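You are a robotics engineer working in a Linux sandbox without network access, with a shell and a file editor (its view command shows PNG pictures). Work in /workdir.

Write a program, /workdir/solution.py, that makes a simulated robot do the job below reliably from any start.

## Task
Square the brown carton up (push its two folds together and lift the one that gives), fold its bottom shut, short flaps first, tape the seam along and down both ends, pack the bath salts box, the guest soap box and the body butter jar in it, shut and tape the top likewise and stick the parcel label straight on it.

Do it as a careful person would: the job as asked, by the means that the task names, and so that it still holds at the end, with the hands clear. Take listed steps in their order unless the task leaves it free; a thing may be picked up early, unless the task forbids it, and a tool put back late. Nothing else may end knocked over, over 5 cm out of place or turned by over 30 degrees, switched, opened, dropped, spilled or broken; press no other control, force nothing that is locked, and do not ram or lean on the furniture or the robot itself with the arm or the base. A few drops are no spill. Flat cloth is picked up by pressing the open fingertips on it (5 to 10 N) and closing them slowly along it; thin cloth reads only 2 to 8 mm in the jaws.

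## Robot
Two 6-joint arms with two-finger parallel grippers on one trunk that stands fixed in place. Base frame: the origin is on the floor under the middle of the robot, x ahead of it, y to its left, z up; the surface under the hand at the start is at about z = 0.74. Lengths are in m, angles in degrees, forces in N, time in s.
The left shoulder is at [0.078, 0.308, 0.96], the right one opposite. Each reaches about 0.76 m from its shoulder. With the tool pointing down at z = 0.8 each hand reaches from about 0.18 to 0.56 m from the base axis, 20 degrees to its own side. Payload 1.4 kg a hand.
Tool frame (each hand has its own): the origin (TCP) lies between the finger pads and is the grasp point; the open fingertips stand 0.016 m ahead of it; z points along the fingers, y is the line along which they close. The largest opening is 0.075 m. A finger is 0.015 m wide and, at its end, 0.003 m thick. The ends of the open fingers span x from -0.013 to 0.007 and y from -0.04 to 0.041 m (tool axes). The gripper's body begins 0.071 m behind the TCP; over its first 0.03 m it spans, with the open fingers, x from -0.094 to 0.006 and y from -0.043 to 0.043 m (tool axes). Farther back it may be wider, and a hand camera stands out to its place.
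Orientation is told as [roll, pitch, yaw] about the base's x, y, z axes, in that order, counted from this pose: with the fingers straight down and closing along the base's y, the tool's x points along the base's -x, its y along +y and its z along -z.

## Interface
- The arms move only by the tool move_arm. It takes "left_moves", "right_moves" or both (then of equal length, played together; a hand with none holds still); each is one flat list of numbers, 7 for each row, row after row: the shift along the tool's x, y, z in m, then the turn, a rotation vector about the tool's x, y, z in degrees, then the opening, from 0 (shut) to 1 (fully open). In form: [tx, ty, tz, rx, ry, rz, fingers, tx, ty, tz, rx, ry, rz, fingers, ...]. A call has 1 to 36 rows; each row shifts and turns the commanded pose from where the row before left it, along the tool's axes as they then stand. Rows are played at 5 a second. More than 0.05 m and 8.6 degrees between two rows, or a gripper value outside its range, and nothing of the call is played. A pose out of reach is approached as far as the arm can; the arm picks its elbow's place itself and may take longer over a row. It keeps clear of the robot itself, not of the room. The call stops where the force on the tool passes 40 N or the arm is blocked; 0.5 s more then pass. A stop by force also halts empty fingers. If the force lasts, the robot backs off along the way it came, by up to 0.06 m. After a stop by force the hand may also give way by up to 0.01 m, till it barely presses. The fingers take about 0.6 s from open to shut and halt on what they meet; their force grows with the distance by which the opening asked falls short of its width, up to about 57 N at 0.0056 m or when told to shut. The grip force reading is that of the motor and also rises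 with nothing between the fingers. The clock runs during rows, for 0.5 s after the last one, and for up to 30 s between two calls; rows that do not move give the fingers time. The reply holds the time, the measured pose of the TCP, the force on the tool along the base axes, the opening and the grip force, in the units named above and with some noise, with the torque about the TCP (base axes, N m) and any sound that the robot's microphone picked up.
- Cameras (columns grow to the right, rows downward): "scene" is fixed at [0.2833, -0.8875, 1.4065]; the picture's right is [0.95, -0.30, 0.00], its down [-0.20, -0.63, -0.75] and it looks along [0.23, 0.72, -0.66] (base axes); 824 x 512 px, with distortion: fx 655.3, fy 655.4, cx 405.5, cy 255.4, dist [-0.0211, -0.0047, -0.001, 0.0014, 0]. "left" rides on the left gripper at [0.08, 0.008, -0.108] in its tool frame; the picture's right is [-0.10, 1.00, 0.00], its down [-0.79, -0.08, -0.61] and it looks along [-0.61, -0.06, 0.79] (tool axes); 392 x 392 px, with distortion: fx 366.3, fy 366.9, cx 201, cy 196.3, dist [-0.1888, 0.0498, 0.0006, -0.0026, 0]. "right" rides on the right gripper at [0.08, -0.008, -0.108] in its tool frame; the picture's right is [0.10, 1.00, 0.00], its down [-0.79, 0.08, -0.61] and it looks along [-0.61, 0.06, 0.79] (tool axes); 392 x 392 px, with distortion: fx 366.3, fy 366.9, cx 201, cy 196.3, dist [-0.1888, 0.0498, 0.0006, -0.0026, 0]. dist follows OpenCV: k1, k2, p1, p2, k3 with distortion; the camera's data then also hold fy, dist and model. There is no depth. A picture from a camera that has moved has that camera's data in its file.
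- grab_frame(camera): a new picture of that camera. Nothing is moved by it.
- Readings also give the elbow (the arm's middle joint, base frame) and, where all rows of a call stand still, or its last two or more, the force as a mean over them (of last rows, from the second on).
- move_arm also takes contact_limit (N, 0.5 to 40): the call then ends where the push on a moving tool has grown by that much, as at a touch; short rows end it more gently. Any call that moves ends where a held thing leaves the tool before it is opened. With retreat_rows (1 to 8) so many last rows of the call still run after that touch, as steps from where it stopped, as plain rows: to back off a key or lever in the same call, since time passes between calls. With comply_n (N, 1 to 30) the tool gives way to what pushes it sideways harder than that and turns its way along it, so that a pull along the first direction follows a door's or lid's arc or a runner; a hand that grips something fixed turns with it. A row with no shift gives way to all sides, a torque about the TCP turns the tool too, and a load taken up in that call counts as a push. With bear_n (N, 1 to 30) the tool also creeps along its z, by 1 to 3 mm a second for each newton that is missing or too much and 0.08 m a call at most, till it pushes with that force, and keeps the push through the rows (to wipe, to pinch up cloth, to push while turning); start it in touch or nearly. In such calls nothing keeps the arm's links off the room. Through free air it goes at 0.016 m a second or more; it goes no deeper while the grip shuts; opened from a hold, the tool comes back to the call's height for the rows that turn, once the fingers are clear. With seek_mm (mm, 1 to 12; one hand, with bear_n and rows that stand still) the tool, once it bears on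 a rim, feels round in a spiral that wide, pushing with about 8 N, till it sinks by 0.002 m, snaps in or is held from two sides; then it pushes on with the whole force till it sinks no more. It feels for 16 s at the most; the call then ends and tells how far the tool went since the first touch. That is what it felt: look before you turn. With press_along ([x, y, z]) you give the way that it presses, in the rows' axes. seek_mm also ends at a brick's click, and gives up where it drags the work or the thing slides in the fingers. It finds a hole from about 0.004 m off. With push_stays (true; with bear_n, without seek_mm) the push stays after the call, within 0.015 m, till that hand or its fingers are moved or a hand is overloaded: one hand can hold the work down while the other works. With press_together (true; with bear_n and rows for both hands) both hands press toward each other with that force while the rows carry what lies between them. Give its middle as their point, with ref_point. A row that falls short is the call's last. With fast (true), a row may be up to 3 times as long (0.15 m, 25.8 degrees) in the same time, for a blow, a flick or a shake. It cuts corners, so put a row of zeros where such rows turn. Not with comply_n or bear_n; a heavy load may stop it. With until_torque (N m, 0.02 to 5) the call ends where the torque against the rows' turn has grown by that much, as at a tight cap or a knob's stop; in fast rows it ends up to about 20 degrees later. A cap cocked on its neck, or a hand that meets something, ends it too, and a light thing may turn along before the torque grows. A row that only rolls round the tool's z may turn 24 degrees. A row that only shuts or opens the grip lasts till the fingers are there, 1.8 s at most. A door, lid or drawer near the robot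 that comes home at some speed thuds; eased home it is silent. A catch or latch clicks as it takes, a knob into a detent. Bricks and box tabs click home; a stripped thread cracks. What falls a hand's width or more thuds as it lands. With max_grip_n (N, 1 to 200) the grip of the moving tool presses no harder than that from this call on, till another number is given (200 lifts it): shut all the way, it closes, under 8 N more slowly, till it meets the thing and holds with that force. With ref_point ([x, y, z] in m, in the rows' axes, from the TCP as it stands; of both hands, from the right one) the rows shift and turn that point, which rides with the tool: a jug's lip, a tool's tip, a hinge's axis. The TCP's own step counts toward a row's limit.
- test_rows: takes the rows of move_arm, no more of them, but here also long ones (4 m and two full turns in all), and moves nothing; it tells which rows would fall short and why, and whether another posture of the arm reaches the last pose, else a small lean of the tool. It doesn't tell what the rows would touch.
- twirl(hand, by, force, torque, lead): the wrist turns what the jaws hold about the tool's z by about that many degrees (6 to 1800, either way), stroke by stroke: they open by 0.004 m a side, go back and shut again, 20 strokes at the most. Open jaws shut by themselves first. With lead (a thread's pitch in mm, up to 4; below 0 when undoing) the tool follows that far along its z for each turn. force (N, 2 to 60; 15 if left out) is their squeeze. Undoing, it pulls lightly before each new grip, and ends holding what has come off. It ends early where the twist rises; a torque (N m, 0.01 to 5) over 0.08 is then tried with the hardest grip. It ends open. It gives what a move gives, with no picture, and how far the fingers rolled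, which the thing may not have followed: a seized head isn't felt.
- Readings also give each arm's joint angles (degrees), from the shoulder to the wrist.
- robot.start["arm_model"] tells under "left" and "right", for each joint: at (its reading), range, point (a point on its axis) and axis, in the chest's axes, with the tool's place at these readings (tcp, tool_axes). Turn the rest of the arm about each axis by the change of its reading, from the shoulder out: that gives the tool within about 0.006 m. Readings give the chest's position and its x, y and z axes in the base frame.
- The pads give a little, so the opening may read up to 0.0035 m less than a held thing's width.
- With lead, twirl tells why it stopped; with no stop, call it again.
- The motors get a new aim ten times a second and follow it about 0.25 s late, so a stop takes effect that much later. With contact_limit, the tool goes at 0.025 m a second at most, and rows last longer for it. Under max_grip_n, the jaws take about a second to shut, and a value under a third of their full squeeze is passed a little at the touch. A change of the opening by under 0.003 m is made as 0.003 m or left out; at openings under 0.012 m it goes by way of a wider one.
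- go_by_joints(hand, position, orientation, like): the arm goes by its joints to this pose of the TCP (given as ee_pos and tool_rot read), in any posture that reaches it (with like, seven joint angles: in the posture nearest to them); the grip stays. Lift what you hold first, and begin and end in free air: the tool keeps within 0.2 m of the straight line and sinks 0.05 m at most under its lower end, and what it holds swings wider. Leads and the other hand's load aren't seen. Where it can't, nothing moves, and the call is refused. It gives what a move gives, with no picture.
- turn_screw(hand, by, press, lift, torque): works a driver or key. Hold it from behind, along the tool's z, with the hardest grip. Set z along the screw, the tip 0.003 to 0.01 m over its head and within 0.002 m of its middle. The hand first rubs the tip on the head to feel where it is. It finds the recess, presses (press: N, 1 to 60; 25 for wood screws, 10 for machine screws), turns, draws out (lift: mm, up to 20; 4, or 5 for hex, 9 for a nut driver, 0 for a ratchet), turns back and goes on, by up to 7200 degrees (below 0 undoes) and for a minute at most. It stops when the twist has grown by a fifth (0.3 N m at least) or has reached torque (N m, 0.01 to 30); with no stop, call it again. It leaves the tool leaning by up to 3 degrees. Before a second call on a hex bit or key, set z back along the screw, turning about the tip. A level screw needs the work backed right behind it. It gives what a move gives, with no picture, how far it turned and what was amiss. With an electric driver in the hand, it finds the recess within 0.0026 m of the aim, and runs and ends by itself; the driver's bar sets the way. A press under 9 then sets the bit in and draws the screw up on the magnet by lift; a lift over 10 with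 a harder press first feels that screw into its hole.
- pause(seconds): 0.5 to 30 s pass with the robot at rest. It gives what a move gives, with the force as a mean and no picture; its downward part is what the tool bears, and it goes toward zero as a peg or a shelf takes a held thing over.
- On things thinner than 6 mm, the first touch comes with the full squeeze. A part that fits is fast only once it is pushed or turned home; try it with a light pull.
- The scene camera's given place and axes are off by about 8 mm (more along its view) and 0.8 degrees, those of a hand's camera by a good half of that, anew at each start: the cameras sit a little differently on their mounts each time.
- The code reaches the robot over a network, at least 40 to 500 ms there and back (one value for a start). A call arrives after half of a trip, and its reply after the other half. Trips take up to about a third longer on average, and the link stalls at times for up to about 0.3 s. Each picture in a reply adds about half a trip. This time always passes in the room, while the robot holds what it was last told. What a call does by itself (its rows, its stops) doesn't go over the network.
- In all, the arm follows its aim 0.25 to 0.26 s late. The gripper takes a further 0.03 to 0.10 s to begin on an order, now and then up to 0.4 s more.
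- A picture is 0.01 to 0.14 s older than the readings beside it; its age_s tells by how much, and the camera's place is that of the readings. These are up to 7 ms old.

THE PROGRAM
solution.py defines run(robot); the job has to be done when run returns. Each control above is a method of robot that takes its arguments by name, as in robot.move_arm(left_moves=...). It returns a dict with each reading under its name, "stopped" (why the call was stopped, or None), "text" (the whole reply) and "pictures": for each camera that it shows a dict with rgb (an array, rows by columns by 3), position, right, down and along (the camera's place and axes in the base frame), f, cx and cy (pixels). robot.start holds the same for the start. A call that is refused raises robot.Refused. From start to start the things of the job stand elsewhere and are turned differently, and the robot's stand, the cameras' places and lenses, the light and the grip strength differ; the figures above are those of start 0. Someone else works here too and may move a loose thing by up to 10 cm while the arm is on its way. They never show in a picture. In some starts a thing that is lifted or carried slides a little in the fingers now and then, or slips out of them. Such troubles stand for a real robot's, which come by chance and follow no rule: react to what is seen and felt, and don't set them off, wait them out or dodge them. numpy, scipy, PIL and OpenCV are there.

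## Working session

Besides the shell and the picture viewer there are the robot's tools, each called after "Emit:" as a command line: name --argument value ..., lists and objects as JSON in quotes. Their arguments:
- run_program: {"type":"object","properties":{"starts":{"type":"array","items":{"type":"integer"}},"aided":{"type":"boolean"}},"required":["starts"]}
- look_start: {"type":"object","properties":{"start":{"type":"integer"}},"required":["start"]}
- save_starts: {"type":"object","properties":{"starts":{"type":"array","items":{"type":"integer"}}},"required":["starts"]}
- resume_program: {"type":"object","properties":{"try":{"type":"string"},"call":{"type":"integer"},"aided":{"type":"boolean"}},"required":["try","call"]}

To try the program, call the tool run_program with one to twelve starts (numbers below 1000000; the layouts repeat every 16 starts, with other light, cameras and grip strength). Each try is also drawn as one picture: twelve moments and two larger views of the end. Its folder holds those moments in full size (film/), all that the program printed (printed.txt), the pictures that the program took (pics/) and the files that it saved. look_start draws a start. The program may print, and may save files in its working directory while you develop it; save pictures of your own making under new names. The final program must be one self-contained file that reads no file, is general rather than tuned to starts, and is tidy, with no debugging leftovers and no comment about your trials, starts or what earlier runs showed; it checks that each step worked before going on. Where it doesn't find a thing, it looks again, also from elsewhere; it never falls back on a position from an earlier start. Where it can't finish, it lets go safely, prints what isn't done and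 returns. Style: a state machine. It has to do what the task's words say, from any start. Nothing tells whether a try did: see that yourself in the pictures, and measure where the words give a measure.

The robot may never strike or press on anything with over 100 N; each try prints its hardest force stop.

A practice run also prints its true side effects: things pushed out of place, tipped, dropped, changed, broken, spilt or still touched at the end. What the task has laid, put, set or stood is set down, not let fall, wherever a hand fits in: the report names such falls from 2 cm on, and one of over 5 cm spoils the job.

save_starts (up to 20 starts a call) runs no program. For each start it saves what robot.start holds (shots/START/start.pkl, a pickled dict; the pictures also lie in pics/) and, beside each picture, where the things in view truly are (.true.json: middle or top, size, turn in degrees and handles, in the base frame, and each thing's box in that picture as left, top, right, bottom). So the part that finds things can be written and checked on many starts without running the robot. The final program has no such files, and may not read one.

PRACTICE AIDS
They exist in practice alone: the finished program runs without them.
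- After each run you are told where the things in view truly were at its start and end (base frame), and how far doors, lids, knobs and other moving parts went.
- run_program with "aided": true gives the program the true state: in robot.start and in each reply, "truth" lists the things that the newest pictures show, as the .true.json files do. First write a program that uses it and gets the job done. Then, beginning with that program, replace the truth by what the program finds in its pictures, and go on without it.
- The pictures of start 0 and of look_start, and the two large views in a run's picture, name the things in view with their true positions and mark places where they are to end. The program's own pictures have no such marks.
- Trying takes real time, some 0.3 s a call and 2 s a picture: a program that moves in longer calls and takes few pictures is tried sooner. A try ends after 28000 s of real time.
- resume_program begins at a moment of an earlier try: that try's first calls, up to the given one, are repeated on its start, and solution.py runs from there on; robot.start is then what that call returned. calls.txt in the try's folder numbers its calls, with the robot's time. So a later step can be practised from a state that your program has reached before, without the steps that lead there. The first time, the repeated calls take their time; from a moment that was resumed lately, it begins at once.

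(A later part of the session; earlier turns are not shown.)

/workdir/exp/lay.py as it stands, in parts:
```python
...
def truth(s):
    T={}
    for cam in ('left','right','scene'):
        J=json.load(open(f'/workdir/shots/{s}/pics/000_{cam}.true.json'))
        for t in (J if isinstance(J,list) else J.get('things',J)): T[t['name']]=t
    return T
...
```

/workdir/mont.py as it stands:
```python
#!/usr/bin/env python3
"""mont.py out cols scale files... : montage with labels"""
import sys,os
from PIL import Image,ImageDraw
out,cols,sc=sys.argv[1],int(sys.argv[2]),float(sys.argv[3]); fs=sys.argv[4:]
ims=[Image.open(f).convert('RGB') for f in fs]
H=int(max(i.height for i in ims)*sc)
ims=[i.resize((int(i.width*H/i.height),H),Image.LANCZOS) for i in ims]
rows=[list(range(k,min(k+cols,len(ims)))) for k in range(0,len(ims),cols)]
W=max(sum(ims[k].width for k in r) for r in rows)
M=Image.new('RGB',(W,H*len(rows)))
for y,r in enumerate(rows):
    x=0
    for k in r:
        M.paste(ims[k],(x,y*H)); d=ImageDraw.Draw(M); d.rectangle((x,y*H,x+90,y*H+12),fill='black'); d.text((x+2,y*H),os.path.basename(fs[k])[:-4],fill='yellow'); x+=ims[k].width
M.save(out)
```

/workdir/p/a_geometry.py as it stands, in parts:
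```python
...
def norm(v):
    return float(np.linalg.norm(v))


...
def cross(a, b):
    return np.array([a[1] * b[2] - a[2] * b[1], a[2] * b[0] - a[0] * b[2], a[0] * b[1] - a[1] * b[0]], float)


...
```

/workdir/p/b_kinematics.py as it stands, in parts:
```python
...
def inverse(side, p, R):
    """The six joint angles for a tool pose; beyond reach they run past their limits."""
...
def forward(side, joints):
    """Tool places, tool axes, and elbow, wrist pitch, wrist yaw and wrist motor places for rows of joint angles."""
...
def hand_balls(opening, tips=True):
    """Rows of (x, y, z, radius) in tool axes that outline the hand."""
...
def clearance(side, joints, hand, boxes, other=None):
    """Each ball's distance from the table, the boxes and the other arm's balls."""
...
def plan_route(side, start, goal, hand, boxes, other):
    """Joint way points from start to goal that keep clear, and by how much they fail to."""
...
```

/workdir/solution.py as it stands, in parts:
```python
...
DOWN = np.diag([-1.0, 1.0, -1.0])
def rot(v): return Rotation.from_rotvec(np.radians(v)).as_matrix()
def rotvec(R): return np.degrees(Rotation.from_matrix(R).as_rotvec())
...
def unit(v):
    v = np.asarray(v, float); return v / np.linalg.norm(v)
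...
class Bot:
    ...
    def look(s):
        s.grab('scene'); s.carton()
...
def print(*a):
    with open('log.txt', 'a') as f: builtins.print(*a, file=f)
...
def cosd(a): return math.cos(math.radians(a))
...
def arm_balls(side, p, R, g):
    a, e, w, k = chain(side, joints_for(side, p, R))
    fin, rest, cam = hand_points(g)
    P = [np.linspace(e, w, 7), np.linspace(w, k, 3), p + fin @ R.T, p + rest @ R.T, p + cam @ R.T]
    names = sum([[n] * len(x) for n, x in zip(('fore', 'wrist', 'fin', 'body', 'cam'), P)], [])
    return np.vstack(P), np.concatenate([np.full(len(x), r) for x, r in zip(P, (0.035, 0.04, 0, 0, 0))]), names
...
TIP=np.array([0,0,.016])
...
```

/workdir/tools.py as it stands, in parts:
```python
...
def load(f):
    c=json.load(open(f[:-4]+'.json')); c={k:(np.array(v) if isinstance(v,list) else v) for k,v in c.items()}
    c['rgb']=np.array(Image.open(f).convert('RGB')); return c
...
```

```bash
cd /workdir && cat > p/c_motion.py <<'E'
# ---------------------------------------------------------------- moving

class Trouble(Exception):
    """A step did not go as it should."""


def axes_from_reading(angles):
    return Rotation.from_euler('xyz', angles, degrees=True).as_matrix() @ DOWN


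class Arm:
    def __init__(self, side, reply):
        self.side, self.name = side, 'left' if side == LEFT else 'right'
        self.load = np.zeros((0, 4))
        self.read(reply)
        self.opening = min(self.width / 0.075, 1.0)
        self.restart()

    def read(self, reply):
        self.reading = np.array(reply[self.name + '_ee_pos']), axes_from_reading(reply[self.name + '_tool_rot'])
        self.force, self.torque = (np.array(reply[self.name + key]) for key in ('_wrist_force', '_torque'))
        self.width = reply[self.name + '_gripper_width']
        self.joints = inverse(self.side, *self.reading)
        self.p, self.R = self.reading

    def restart(self):
        self.command = self.reading
        self.goal = (self.p, self.R, self.opening)

    def command_for(self, p, R):
        return p, R

    def shape(self, opening=None):
        return np.vstack([hand_balls(self.opening if opening is None else opening), self.load])

    def balls(self, pose=None):
        p, R, opening = pose or (self.p, self.R, self.opening)
        return arm_balls(self.side, inverse(self.side, p, R), self.shape(opening))

    def tip(self, offset=TIP):
        return self.p + self.R @ offset


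class Hands:
    def __init__(self, robot):
        self.robot = robot
        self.left, self.right = Arm(LEFT, robot.start), Arm(RIGHT, robot.start)
        self.heard = ''

    def other(self, arm):
        return self.right if arm is self.left else self.left

    def take(self, reply):
        for arm in (self.left, self.right):
            if arm.name + '_ee_pos' in reply:
                arm.read(reply)
        self.heard += ' '.join(line for line in reply['text'].split('\n') if 'heard' in line)
        return reply

    def wait(self, seconds):
        self.take(self.robot.pause(seconds=seconds))

    def move(self, left=None, right=None, step=0.04, turn=7.5, **options):
        """Straight lines through way points (place, axes, opening); None keeps a part, and both hands keep pace."""
        ways = {arm: way if isinstance(way, list) else [way]
                for arm, way in ((self.left, left), (self.right, right)) if way is not None}
        poses = {arm: [arm.goal] for arm in ways}
        for points in zip(*ways.values()):
            legs = []
            for arm, point in zip(ways, points):
                last = poses[arm][-1]
                p, R, opening = (old if new is None else new for old, new in zip(last, (*point, None, None)))
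                legs.append((last, p - last[0], rotvec(last[1].T @ R), opening))
            count = max(1, *(math.ceil(max(norm(shift) / step, norm(spin) / turn)) for _, shift, spin, _ in legs))
            for arm, (last, shift, spin, opening) in zip(ways, legs):
                poses[arm] += [(last[0] + shift * i / count, last[1] @ rot(spin * i / count), opening)
                               for i in range(1, count + 1)]
        for first in range(1, len(poses[arm]), 30):
            self.play({arm: poses[arm][first:first + 30] for arm in ways}, options)

    def play(self, poses, options):
        moves = {}
        for arm, rows in poses.items():
            moves[arm.name + '_moves'] = flat = []
            for p, R, opening in rows:
                (p0, R0), (p1, R1) = arm.command, arm.command_for(p, R)
                shift, spin = R0.T @ (p1 - p0), rotvec(R0.T @ R1)
                shift, spin = shift / max(1, norm(shift) / 0.0495), spin / max(1, norm(spin) / 8.5)
                flat += [float(x) for x in (*shift, *spin, opening)]
                arm.command, arm.goal, arm.opening = (p0 + R0 @ shift, R0 @ rot(spin)), (p, R, opening), opening
        reply = self.take(self.robot.move_arm(**moves, **options))
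        if reply['stopped'] or 'out of reach' in reply['text']:
            for arm in poses:
                arm.restart()
            raise Trouble(reply['stopped'] or 'a pose was out of reach')

    def go(self, arm, way, **options):
        self.move(**{arm.name: way}, **options)

    def route(self, arm, pose, boxes):
        """Way points to the pose through free air."""
        p, R, opening = pose
        joints = inverse(arm.side, *arm.goal[:2])
        knots, hit = plan_route(arm.side, joints, inverse(arm.side, p, R), arm.shape(max(opening, arm.opening)), boxes,
                                self.other(arm).balls())
        if hit > 0.008:
            raise Trouble('no clear way for the ' + arm.name + ' arm')
        places, axes, _ = forward(arm.side, np.vstack([np.linspace(a, b, 40) for a, b in zip([joints, *knots], knots)]))
        way, last = [], 0
        for i in range(1, len(places) - 1):
            if norm(places[i + 1] - places[last]) > 0.04 or (axes[i + 1] * axes[last]).sum() < 1 + 2 * cosd(7.5):
                way.append((places[i], axes[i], opening))
                last = i
        return way + [pose]

    def travel(self, arm, pose, boxes, then=()):
        self.go(arm, self.route(arm, pose, boxes) + list(then))


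E
cat > p/dev.py <<'E'
import pickle, builtins, time
np.set_printoptions(precision=4, suppress=True, linewidth=200)
def I(a): return '('+','.join(str(int(round(x))) for x in a)+')'
def log(*a):
    with open('log.txt','a') as f: builtins.print(*a,file=f)
class Spy:
    """dev wrapper: counts and records the calls"""
    def __init__(s,robot):
        s.robot=robot; s.Refused=robot.Refused; s.start=robot.start; s.n=0; s.truth={}; s.hands=None; s.state=None; s.t=0; s.note(s.start,'start',{})
    def note(s,r,name,kw):
        for t in r.get('truth') or []: s.truth[t['name']]=t
        s.t=r.get('time',s.t)
        d={k:v for k,v in r.items() if k not in('pictures','arm_model')}
        d['pictures']={c:{k:v for k,v in p.items() if k!='rgb'} for c,p in (r.get('pictures') or {}).items()}
        if s.hands: d['cmd']={a.name:(a.command,a.goal) for a in (s.hands.left,s.hands.right)}
        pickle.dump(dict(d,n=s.n,call=name,kw=kw),open('obs.pkl','ab'))
        return r
    def __getattr__(s,name):
        def call(**kw):
            s.n+=1; r=s.note(getattr(s.robot,name)(**kw),name,kw)
            if name=='move_arm' and s.hands:
                extra=[l for l in r['text'].split('\n') if not l.startswith(('time','left_','right_','chest','left joints','right joints','stops so far'))]
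                out=[]
                for a in (s.hands.left,s.hands.right):
                    if a.name+'_moves' in kw:
                        p=np.array(r[a.name+'_ee_pos']); out.append(f"{a.name[0].upper()} p{I(p*1000)} e{I((p-a.command[0])*1000)} f{I(r[a.name+'_wrist_force'])} w{r[a.name+'_gripper_width']*1000:.0f}")
                log(f'#{s.n} t{r["time"]:.0f}',*out,' | '.join(extra)[:260])
            return r
        return call
    def mark(s,name,state):
        pickle.dump(dict(n=s.n,truth=s.truth,state=state),open(f'mark_{name}.pkl','wb')); log('MARK',name,s.n)
    def carton(s):
        T=s.truth; c=T.get('brown carton')
        if not c: return
        out=[f"{''.join(w[0] for w in n.split()[2:])}={t['now']:.0f}" for n,t in T.items() if n.startswith('brown carton ') and 'now' in t and abs(t['now'])>2.5]
        k=T.get('brown carton back wall',c)
        log('   carton',I((np.array(c['centre'])+k['centre'])*500),c.get('yaw'),c.get('tilt'),' '.join(sorted(out)))
E
cat > mk.sh <<'E'
#!/bin/bash
# mk.sh [-m mark.pkl] extra files : dev build of solution.py from p/[a-z]_*.py
cd /workdir; H="MARK=None"
if [ "$1" = -m ]; then H="MARK='$(python3 -c "print(open('$2','rb').read().hex())")'"; shift; shift; fi
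cat p/[a-z]_*.py p/dev.py > lib1.py
(cat lib1.py; echo "$H"; cat "$@") > solution.py; python3 -m py_compile solution.py
E
chmod +x mk.sh
cat > exp/cal.py <<'E'
def cam_mount(s):
    al=unit([-0.61,-0.06*s,0.79]); ri=unit([-0.10*s,1,0]); ri=unit(ri-al*(al@ri))
    return np.array([0.08,0.008*s,-0.108]),np.column_stack([ri,cross(al,ri),al])
def run(robot):
    spy=Spy(robot); h=spy.hands=Hands(spy); T=spy.truth
    for cam in ('scene',): spy.grab_frame(camera=cam)
    lab=np.array(T['parcel label']['centre']); tray=np.mean([T[k]['centre'] for k in ('bath salts box','guest soap box')],0)
    boxes=[Box([0.55,0,0.76],0,[0.3,0.9,0.07]),Box([tray[0]+0.36,-0.25,0.85],0,[0.15,0.3,0.17])]
    rg=np.random.default_rng(1)
    for arm in (h.left,h.right):
        s=arm.side; o=h.other(arm); h.travel(o,(np.array([0.28,o.side*0.5,1.0]),rot(o.side*30*UP)@DOWN,1.0),boxes)
        Q=rg.uniform([-40,-10,35,-80,20,-110],[70,75,140,85,160,110],(200000,6)); p,R,_=forward(s,Q); c,C=cam_mount(s)
        eye=p+R@c; d=(tray*0.7+lab*0.3)-eye; dist=np.linalg.norm(d,axis=1); look=np.einsum('nij,ni->nj',R@C,d)/dist[:,None]
        ok=(abs(look[:,0])<.15)&(look[:,1]>-.05)&(look[:,1]<.2)&(look[:,2]>0)&(dist>.27)&(dist<.55)&(p[:,2]<1.15)&(R[:,2,2]<0.1)
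        Q=Q[ok]; Q=Q[clearance(s,Q,hand_balls(1),boxes,o.balls()).min(1)>0.04]
        pick=[Q[0]]
        for _ in range(17): pick.append(Q[np.min([np.linalg.norm((Q-k)*[1.5,2,1.5,1,1,.6],axis=1) for k in pick],0).argmax()])
        q=arm.joints
        while pick:
            q=pick.pop(int(np.argmin([norm(k-q) for k in pick]))); p,R,_=forward(s,q)
            try: h.travel(arm,(p[0],R[0],1.0),boxes)
            except Trouble as e: log('trouble',e); continue
            h.wait(0.5); spy.grab_frame(camera=arm.name)
E
./mk.sh exp/cal.py; cat > dry1.py <<'E'
#!/usr/bin/env python3
"""dry run of solution.py against a perfect robot with frozen truth"""
import runpy,pickle,os,sys,numpy as np,json
os.makedirs('/tmp/dry',exist_ok=True); os.chdir('/tmp/dry'); open('log.txt','w'); open('obs.pkl','w')
G=runpy.run_path('/workdir/solution.py'); S=int(sys.argv[1]) if len(sys.argv)>1 else 5
class Rb:
    class Refused(Exception): pass
    def __init__(s):
        s.start=pickle.load(open(f'/workdir/shots/{S}/start.pkl','rb')); s.t=0
        s.P={h:[np.array(s.start[h+'_ee_pos']),G['axes_from_reading'](s.start[h+'_tool_rot'])] for h in('left','right')}
        s.start['truth']=[t for c in ('left','right','scene') for t in json.load(open(f'/workdir/shots/{S}/pics/000_{c}.true.json'))['things']]
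    def r(s):
        r=dict(s.start,text='',time=round(s.t,1),stopped=None)
        for h,(p,R) in s.P.items(): r[h+'_ee_pos']=p; r[h+'_tool_rot']=G['Rotation'].from_matrix(R@G['DOWN']).as_euler('xyz',degrees=True)
        return r
    def move_arm(s,left_moves=None,right_moves=None,**k):
        for h,m,sd in(('left',left_moves,1),('right',right_moves,-1)):
            if m:
                worst=99
                for row in np.reshape(m,(-1,7)):
                    p,R=s.P[h]; s.P[h]=[p+R@row[:3],R@G['rot'](row[3:6])]; worst=min(worst,G['slack'](G['inverse'](sd,*s.P[h])).min())
                if worst<0.5: G['log']('  !! slack',h,round(worst))
        s.t+=len(left_moves or right_moves)/35+0.8
        return s.r()
    def grab_frame(s,camera): return s.r()
    def pause(s,seconds): s.t+=seconds; return s.r()
R=Rb()
try: G['run'](R)
finally:
    L=open('log.txt').read().split('\n')
    for i,l in enumerate(L):
        if '!!' in l or 'trouble' in l: print(l,'| before',next((x[:5] for x in L[i:] if x.startswith(('#','MARK'))),''))
    print('sim time',round(R.t))
E
chmod +x dry1.py; time ./dry1.py
```

```text
sim time 106
real	0m1.378s
user	0m1.144s
sys	0m0.267s
```

Emit:
run_program --starts '[5,21,3,8,40]' --aided true

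```text
start 5: the program ran to its end; ended at 123 s after 111 calls; force stops 0; side effects: none; picture: runs/069_start5/film.png
truly, at the start (base frame, m): brown carton middle [0.511, -0.173, 0.742], turned -94.0 degrees; bath salts box middle [0.54, 0.1, 0.763], turned -90.0 degrees; brown carton inside top [0.466, -0.17, 0.828], turned -94.0 degrees; guest soap box middle [0.445, 0.142, 0.759], turned -90.0 degrees; body butter jar middle [0.445, 0.045, 0.764], turned -90.0 degrees; parcel label middle [0.684, 0.07, 0.815], turned -90.0 degrees; brown carton left bottom flap middle [0.424, -0.132, 0.749], turned to 0.0 degrees (shut 90.0, open 0.0); brown carton front bottom flap middle [0.417, -0.166, 0.742], turned to 0.0 degrees (shut 90.0, open 0.0); brown carton back bottom flap middle [0.406, -0.336, 0.752], turned to 0.0 degrees (shut 90.0, open 0.0); brown carton left wall middle [0.513, -0.138, 0.749], turned to 2.0 degrees (shut 90.0, open 0.0); brown carton right bottom flap middle [0.408, -0.371, 0.745], turned to -0.0 degrees (shut 90.0, open 0.0); brown carton back wall middle [0.5, -0.342, 0.752], turned to 178.0 degrees (shut 90.0, open 0.0); brown carton right wall middle [0.497, -0.377, 0.745], turned to 2.0 degrees (shut 90.0, open 0.0); brown carton left top flap middle [0.603, -0.144, 0.749], turned to 0.0 degrees (shut 90.0, open 0.0); brown carton front top flap middle [0.605, -0.179, 0.742], turned to 0.0 degrees (shut 90.0, open 0.0); toiletries tray middle [0.49, 0.1, 0.745], turned -90.0 degrees
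truly, at the end (base frame, m): brown carton middle [0.511, -0.173, 0.742], turned -94.0 degrees; bath salts box middle [0.54, 0.1, 0.763], turned -90.0 degrees; brown carton inside top [0.466, -0.17, 0.828], turned -94.0 degrees; guest soap box middle [0.445, 0.142, 0.759], turned -90.0 degrees; body butter jar middle [0.445, 0.045, 0.764], turned -90.0 degrees; parcel label middle [0.684, 0.07, 0.815], turned -90.0 degrees; brown carton left bottom flap middle [0.424, -0.132, 0.749], turned to 0.0 degrees (shut 90.0, open 0.0); brown carton front bottom flap middle [0.417, -0.166, 0.742], turned to 0.0 degrees (shut 90.0, open 0.0); brown carton left wall middle [0.513, -0.138, 0.749], turned to 2.0 degrees (shut 90.0, open 0.0); brown carton back bottom flap middle [0.406, -0.336, 0.752], turned to 0.0 degrees (shut 90.0, open 0.0); toiletries tray middle [0.49, 0.1, 0.745], turned -90.0 degrees; brown carton right bottom flap middle [0.408, -0.371, 0.745], turned to -0.0 degrees (shut 90.0, open 0.0); brown carton left top flap middle [0.603, -0.144, 0.749], turned to 0.0 degrees (shut 90.0, open 0.0); brown carton back wall middle [0.5, -0.342, 0.752], turned to 178.0 degrees (shut 90.0, open 0.0); brown carton front top flap middle [0.605, -0.179, 0.742], turned to 0.0 degrees (shut 90.0, open 0.0); brown carton right wall middle [0.497, -0.377, 0.745], turned to 2.0 degrees (shut 90.0, open 0.0)
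truly, parts that move: brown carton left bottom flap turns from 90 (shut) to 0 (open) degrees: 0 at the start, 0 to 0 on the way, 0 at the end; brown carton front bottom flap turns from 90 (shut) to 0 (open) degrees: 0 at the start, 0 to 0 on the way, 0 at the end; brown carton back bottom flap turns from 90 (shut) to 0 (open) degrees: 0 at the start, 0 to 0 on the way, 0 at the end; brown carton left wall turns from 90 (shut) to 0 (open) degrees: 2 at the start, 2 to 2 on the way, 2 at the end; brown carton right bottom flap turns from 90 (shut) to 0 (open) degrees: -0 at the start, -0 to -0 on the way, -0 at the end; brown carton back wall turns from 90 (shut) to 0 (open) degrees: 178 at the start, 178 to 178 on the way, 178 at the end; brown carton right wall turns from 90 (shut) to 0 (open) degrees: 2 at the start, 2 to 2 on the way, 2 at the end; brown carton left top flap turns from 90 (shut) to 0 (open) degrees: 0 at the start, 0 to 0 on the way, 0 at the end

start 21: the program ran to its end; ended at 146 s after 111 calls; force stops 0; side effects: none; picture: runs/069_start21/film.png
truly, at the start (base frame, m): bath salts box middle [0.54, 0.1, 0.763], turned -90.0 degrees; brown carton inside top [0.466, -0.17, 0.828], turned -94.0 degrees; guest soap box middle [0.445, 0.142, 0.759], turned -90.0 degrees; body butter jar middle [0.445, 0.045, 0.764], turned -90.0 degrees; parcel label middle [0.684, 0.07, 0.815], turned -90.0 degrees; brown carton front bottom flap middle [0.417, -0.166, 0.742], turned to 0.0 degrees (shut 90.0, open 0.0); brown carton left bottom flap middle [0.424, -0.132, 0.749], turned to 0.0 degrees (shut 90.0, open 0.0); brown carton back bottom flap middle [0.406, -0.336, 0.752], turned to 0.0 degrees (shut 90.0, open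 0.0); brown carton right bottom flap middle [0.408, -0.371, 0.745], turned to -0.0 degrees (shut 90.0, open 0.0); brown carton left wall middle [0.513, -0.138, 0.749], turned to 2.0 degrees (shut 90.0, open 0.0); brown carton back wall middle [0.5, -0.342, 0.752], turned to 178.0 degrees (shut 90.0, open 0.0); brown carton right wall middle [0.497, -0.377, 0.745], turned to 2.0 degrees (shut 90.0, open 0.0); brown carton left top flap middle [0.603, -0.144, 0.749], turned to 0.0 degrees (shut 90.0, open 0.0); brown carton front top flap middle [0.605, -0.179, 0.742], turned to 0.0 degrees (shut 90.0, open 0.0); brown carton back top flap middle [0.593, -0.348, 0.752], turned to 0.0 degrees (shut 90.0, open 0.0)
truly, at the end (base frame, m): brown carton middle [0.511, -0.173, 0.742], turned -94.0 degrees; bath salts box middle [0.54, 0.1, 0.763], turned -90.0 degrees; brown carton inside top [0.466, -0.17, 0.828], turned -94.0 degrees; guest soap box middle [0.445, 0.142, 0.759], turned -90.0 degrees; body butter jar middle [0.445, 0.045, 0.764], turned -90.0 degrees; parcel label middle [0.684, 0.07, 0.815], turned -90.0 degrees; brown carton left bottom flap middle [0.424, -0.132, 0.749], turned to 0.0 degrees (shut 90.0, open 0.0); brown carton front bottom flap middle [0.417, -0.166, 0.742], turned to 0.0 degrees (shut 90.0, open 0.0); brown carton left wall middle [0.513, -0.138, 0.749], turned to 2.0 degrees (shut 90.0, open 0.0); brown carton back bottom flap middle [0.406, -0.336, 0.752], turned to 0.0 degrees (shut 90.0, open 0.0); toiletries tray middle [0.49, 0.1, 0.745], turned -90.0 degrees; brown carton right bottom flap middle [0.408, -0.371, 0.745], turned to -0.0 degrees (shut 90.0, open 0.0); brown carton left top flap middle [0.603, -0.144, 0.749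], turned to 0.0 degrees (shut 90.0, open 0.0); brown carton back wall middle [0.5, -0.342, 0.752], turned to 178.0 degrees (shut 90.0, open 0.0); brown carton front top flap middle [0.605, -0.179, 0.742], turned to 0.0 degrees (shut 90.0, open 0.0); brown carton right wall middle [0.497, -0.377, 0.745], turned to 2.0 degrees (shut 90.0, open 0.0)
truly, parts that move: brown carton front bottom flap turns from 90 (shut) to 0 (open) degrees: 0 at the start, 0 to 0 on the way, 0 at the end; brown carton left bottom flap turns from 90 (shut) to 0 (open) degrees: 0 at the start, 0 to 0 on the way, 0 at the end; brown carton back bottom flap turns from 90 (shut) to 0 (open) degrees: 0 at the start, 0 to 0 on the way, 0 at the end; brown carton right bottom flap turns from 90 (shut) to 0 (open) degrees: -0 at the start, -0 to -0 on the way, -0 at the end; brown carton left wall turns from 90 (shut) to 0 (open) degrees: 2 at the start, 2 to 2 on the way, 2 at the end; brown carton back wall turns from 90 (shut) to 0 (open) degrees: 178 at the start, 178 to 178 on the way, 178 at the end; brown carton right wall turns from 90 (shut) to 0 (open) degrees: 2 at the start, 2 to 2 on the way, 2 at the end; brown carton left top flap turns from 90 (shut) to 0 (open) degrees: 0 at the start, 0 to 0 on the way, 0 at the end

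start 3: the program ran to its end; ended at 140 s after 113 calls; force stops 0; side effects: none; picture: runs/069_start3/film.png
truly, at the start (base frame, m): brown carton middle [0.46, -0.155, 0.742], turned -90.0 degrees; bath salts box middle [0.473, 0.073, 0.763], turned -156.0 degrees; brown carton inside top [0.415, -0.155, 0.828], turned -90.0 degrees; guest soap box middle [0.473, 0.177, 0.759], turned -156.0 degrees; body butter jar middle [0.384, 0.138, 0.764], turned -156.0 degrees; parcel label middle [0.634, 0.07, 0.815], turned -90.0 degrees; brown carton front bottom flap middle [0.366, -0.155, 0.742], turned to 0.0 degrees (shut 90.0, open 0.0); brown carton left bottom flap middle [0.37, -0.12, 0.749], turned to 0.0 degrees (shut 90.0, open 0.0); brown carton left wall middle [0.46, -0.12, 0.749], turned to 2.0 degrees (shut 90.0, open 0.0); brown carton back bottom flap middle [0.366, -0.325, 0.752], turned to 0.0 degrees (shut 90.0, open 0.0); brown carton back wall middle [0.46, -0.325, 0.752], turned to 178.0 degrees (shut 90.0, open 0.0); brown carton left top flap middle [0.55, -0.12, 0.749], turned to 0.0 degrees (shut 90.0, open 0.0); brown carton front top flap middle [0.554, -0.155, 0.742], turned to 0.0 degrees (shut 90.0, open 0.0); brown carton back top flap middle [0.554, -0.325, 0.752], turned to 0.0 degrees (shut 90.0, open 0.0); toiletries tray middle [0.453, 0.119, 0.745], turned -156.0 degrees; carton leaflet middle [0.77, -0.24, 0.873], turned -90.0 degrees
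truly, at the end (base frame, m): brown carton middle [0.46, -0.155, 0.742], turned -90.0 degrees; bath salts box middle [0.473, 0.073, 0.763], turned -156.0 degrees; guest soap box middle [0.473, 0.177, 0.759], turned -156.0 degrees; body butter jar middle [0.384, 0.138, 0.764], turned -156.0 degrees; parcel label middle [0.634, 0.07, 0.815], turned -90.0 degrees; toiletries tray middle [0.453, 0.119, 0.745], turned -156.0 degrees; label feeder middle [0.66, 0.07, 0.777], turned -90.0 degrees; brown carton left wall middle [0.46, -0.12, 0.749], turned to 2.0 degrees (shut 90.0, open 0.0); brown carton left bottom flap middle [0.37, -0.12, 0.749], turned to 0.0 degrees (shut 90.0, open 0.0); brown carton left top flap middle [0.55, -0.12, 0.749], turned to 0.0 degrees (shut 90.0, open 0.0); brown carton front bottom flap middle [0.366, -0.155, 0.742], turned to 0.0 degrees (shut 90.0, open 0.0); brown carton front top flap middle [0.554, -0.155, 0.742], turned to 0.0 degrees (shut 90.0, open 0.0)
truly, parts that move: brown carton front bottom flap turns from 90 (shut) to 0 (open) degrees: 0 at the start, 0 to 0 on the way, 0 at the end; brown carton left bottom flap turns from 90 (shut) to 0 (open) degrees: 0 at the start, 0 to 0 on the way, 0 at the end; brown carton left wall turns from 90 (shut) to 0 (open) degrees: 2 at the start, 2 to 2 on the way, 2 at the end; brown carton back bottom flap turns from 90 (shut) to 0 (open) degrees: 0 at the start, 0 to 0 on the way, 0 at the end; brown carton back wall turns from 90 (shut) to 0 (open) degrees: 178 at the start, 178 to 178 on the way, 178 at the end; brown carton left top flap turns from 90 (shut) to 0 (open) degrees: 0 at the start, 0 to 0 on the way, 0 at the end; brown carton front top flap turns from 90 (shut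) to 0 (open) degrees: 0 at the start, 0 to 0 on the way, 0 at the end; brown carton back top flap turns from 90 (shut) to 0 (open) degrees: 0 at the start, 0 to 0 on the way, 0 at the end

start 8: the program ran to its end; ended at 153 s after 111 calls; force stops 0; side effects: none; picture: runs/069_start8/film.png
truly, at the start (base frame, m): brown carton middle [0.489, -0.187, 0.742], turned -89.0 degrees; bath salts box middle [0.554, 0.103, 0.763], turned -86.0 degrees; brown carton inside top [0.445, -0.187, 0.828], turned -89.0 degrees; guest soap box middle [0.457, 0.139, 0.759], turned -86.0 degrees; body butter jar middle [0.463, 0.042, 0.764], turned -86.0 degrees; parcel label middle [0.664, 0.054, 0.815], turned -90.0 degrees; brown carton left bottom flap middle [0.399, -0.153, 0.749], turned to 0.0 degrees (shut 90.0, open 0.0); brown carton front bottom flap middle [0.395, -0.188, 0.742], turned to 0.0 degrees (shut 90.0, open 0.0); brown carton left wall middle [0.488, -0.151, 0.749], turned to 2.0 degrees (shut 90.0, open 0.0); brown carton back bottom flap middle [0.398, -0.358, 0.752], turned to 0.0 degrees (shut 90.0, open 0.0); brown carton right bottom flap middle [0.403, -0.393, 0.745], turned to -0.0 degrees (shut 90.0, open 0.0); brown carton back wall middle [0.492, -0.356, 0.752], turned to 178.0 degrees (shut 90.0, open 0.0); brown carton left top flap middle [0.578, -0.15, 0.749], turned to 0.0 degrees (shut 90.0, open 0.0); brown carton front top flap middle [0.583, -0.185, 0.742], turned to 0.0 degrees (shut 90.0, open 0.0); brown carton right wall middle [0.493, -0.392, 0.745], turned to 2.0 degrees (shut 90.0, open 0.0); brown carton back top flap middle [0.586, -0.355, 0.752], turned to 0.0 degrees (shut 90.0, open 0.0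)
truly, at the end (base frame, m): brown carton middle [0.489, -0.187, 0.742], turned -89.0 degrees; bath salts box middle [0.554, 0.103, 0.763], turned -86.0 degrees; brown carton inside top [0.445, -0.187, 0.828], turned -89.0 degrees; guest soap box middle [0.457, 0.139, 0.759], turned -86.0 degrees; body butter jar middle [0.463, 0.042, 0.764], turned -86.0 degrees; parcel label middle [0.664, 0.054, 0.815], turned -90.0 degrees; brown carton left wall middle [0.488, -0.151, 0.749], turned to 2.0 degrees (shut 90.0, open 0.0); brown carton left bottom flap middle [0.399, -0.153, 0.749], turned to 0.0 degrees (shut 90.0, open 0.0); brown carton left top flap middle [0.578, -0.15, 0.749], turned to 0.0 degrees (shut 90.0, open 0.0); brown carton front bottom flap middle [0.395, -0.188, 0.742], turned to 0.0 degrees (shut 90.0, open 0.0); brown carton front top flap middle [0.583, -0.185, 0.742], turned to 0.0 degrees (shut 90.0, open 0.0); brown carton back wall middle [0.492, -0.356, 0.752], turned to 178.0 degrees (shut 90.0, open 0.0); brown carton back bottom flap middle [0.398, -0.358, 0.752], turned to 0.0 degrees (shut 90.0, open 0.0); brown carton back top flap middle [0.586, -0.355, 0.752], turned to 0.0 degrees (shut 90.0, open 0.0); brown carton right wall middle [0.493, -0.392, 0.745], turned to 2.0 degrees (shut 90.0, open 0.0); brown carton right bottom flap middle [0.403, -0.393, 0.745], turned to -0.0 degrees (shut 90.0, open 0.0)
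truly, parts that move: brown carton left bottom flap turns from 90 (shut) to 0 (open) degrees: 0 at the start, 0 to 0 on the way, 0 at the end; brown carton front bottom flap turns from 90 (shut) to 0 (open) degrees: 0 at the start, 0 to 0 on the way, 0 at the end; brown carton left wall turns from 90 (shut) to 0 (open) degrees: 2 at the start, 2 to 2 on the way, 2 at the end; brown carton back bottom flap turns from 90 (shut) to 0 (open) degrees: 0 at the start, 0 to 0 on the way, 0 at the end; brown carton right bottom flap turns from 90 (shut) to 0 (open) degrees: -0 at the start, -0 to -0 on the way, -0 at the end; brown carton back wall turns from 90 (shut) to 0 (open) degrees: 178 at the start, 178 to 178 on the way, 178 at the end; brown carton left top flap turns from 90 (shut) to 0 (open) degrees: 0 at the start, 0 to 0 on the way, 0 at the end; brown carton front top flap turns from 90 (shut) to 0 (open) degrees: 0 at the start, 0 to 0 on the way, 0 at the end

start 40: the program ran to its end; ended at 149 s after 111 calls; force stops 0; side effects: none; picture: runs/069_start40/film.png
truly, at the start (base frame, m): brown carton middle [0.489, -0.187, 0.742], turned -89.0 degrees; bath salts box middle [0.554, 0.103, 0.763], turned -86.0 degrees; brown carton inside top [0.445, -0.187, 0.828], turned -89.0 degrees; guest soap box middle [0.457, 0.139, 0.759], turned -86.0 degrees; body butter jar middle [0.463, 0.042, 0.764], turned -86.0 degrees; parcel label middle [0.664, 0.054, 0.815], turned -90.0 degrees; brown carton left bottom flap middle [0.399, -0.153, 0.749], turned to 0.0 degrees (shut 90.0, open 0.0); brown carton front bottom flap middle [0.395, -0.188, 0.742], turned to 0.0 degrees (shut 90.0, open 0.0); brown carton left wall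 middle [0.488, -0.151, 0.749], turned to 2.0 degrees (shut 90.0, open 0.0); brown carton back bottom flap middle [0.398, -0.358, 0.752], turned to 0.0 degrees (shut 90.0, open 0.0); brown carton back wall middle [0.492, -0.356, 0.752], turned to 178.0 degrees (shut 90.0, open 0.0); brown carton left top flap middle [0.578, -0.15, 0.749], turned to 0.0 degrees (shut 90.0, open 0.0); brown carton front top flap middle [0.583, -0.185, 0.742], turned to 0.0 degrees (shut 90.0, open 0.0); brown carton back top flap middle [0.586, -0.355, 0.752], turned to 0.0 degrees (shut 90.0, open 0.0); toiletries tray middle [0.504, 0.1, 0.745], turned -86.0 degrees
truly, at the end (base frame, m): brown carton middle [0.489, -0.187, 0.742], turned -89.0 degrees; bath salts box middle [0.554, 0.103, 0.763], turned -86.0 degrees; brown carton inside top [0.445, -0.187, 0.828], turned -89.0 degrees; guest soap box middle [0.457, 0.139, 0.759], turned -86.0 degrees; body butter jar middle [0.463, 0.042, 0.764], turned -86.0 degrees; parcel label middle [0.664, 0.054, 0.815], turned -90.0 degrees; brown carton left wall middle [0.488, -0.151, 0.749], turned to 2.0 degrees (shut 90.0, open 0.0); brown carton left bottom flap middle [0.399, -0.153, 0.749], turned to 0.0 degrees (shut 90.0, open 0.0); brown carton left top flap middle [0.578, -0.15, 0.749], turned to 0.0 degrees (shut 90.0, open 0.0); brown carton front bottom flap middle [0.395, -0.188, 0.742], turned to 0.0 degrees (shut 90.0, open 0.0); brown carton front top flap middle [0.583, -0.185, 0.742], turned to 0.0 degrees (shut 90.0, open 0.0); brown carton back wall middle [0.492, -0.356, 0.752], turned to 178.0 degrees (shut 90.0, open 0.0); brown carton back bottom flap middle [0.398, -0.358, 0.752], turned to 0.0 degrees (shut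 90.0, open 0.0); brown carton back top flap middle [0.586, -0.355, 0.752], turned to 0.0 degrees (shut 90.0, open 0.0); toiletries tray middle [0.504, 0.1, 0.745], turned -86.0 degrees; label feeder middle [0.69, 0.054, 0.777], turned -90.0 degrees
truly, parts that move: brown carton left bottom flap turns from 90 (shut) to 0 (open) degrees: 0 at the start, 0 to 0 on the way, 0 at the end; brown carton front bottom flap turns from 90 (shut) to 0 (open) degrees: 0 at the start, 0 to 0 on the way, 0 at the end; brown carton left wall turns from 90 (shut) to 0 (open) degrees: 2 at the start, 2 to 2 on the way, 2 at the end; brown carton back bottom flap turns from 90 (shut) to 0 (open) degrees: 0 at the start, 0 to 0 on the way, 0 at the end; brown carton back wall turns from 90 (shut) to 0 (open) degrees: 178 at the start, 178 to 178 on the way, 178 at the end; brown carton left top flap turns from 90 (shut) to 0 (open) degrees: 0 at the start, 0 to 0 on the way, 0 at the end; brown carton front top flap turns from 90 (shut) to 0 (open) degrees: 0 at the start, 0 to 0 on the way, 0 at the end; brown carton back top flap turns from 90 (shut) to 0 (open) degrees: 0 at the start, 0 to 0 on the way, 0 at the end
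```

```bash
cd /workdir; ls -d runs/* | tail -5; d=$(ls -d runs/* | tail -1); ls $d/pics | head; grep -v '^#' $d/log.txt; ./mont.py v/a.png 9 0.36 $(ls $d/pics/*left.png $d/pics/*right.png | grep -v 000_)
```

```text
runs/069_start21
runs/069_start3
runs/069_start40
runs/069_start5
runs/069_start8
000_left.json
000_left.png
000_right.json
000_right.png
000_scene.json
000_scene.png
001_scene.json
001_scene.png
006_left.json
006_left.png
```

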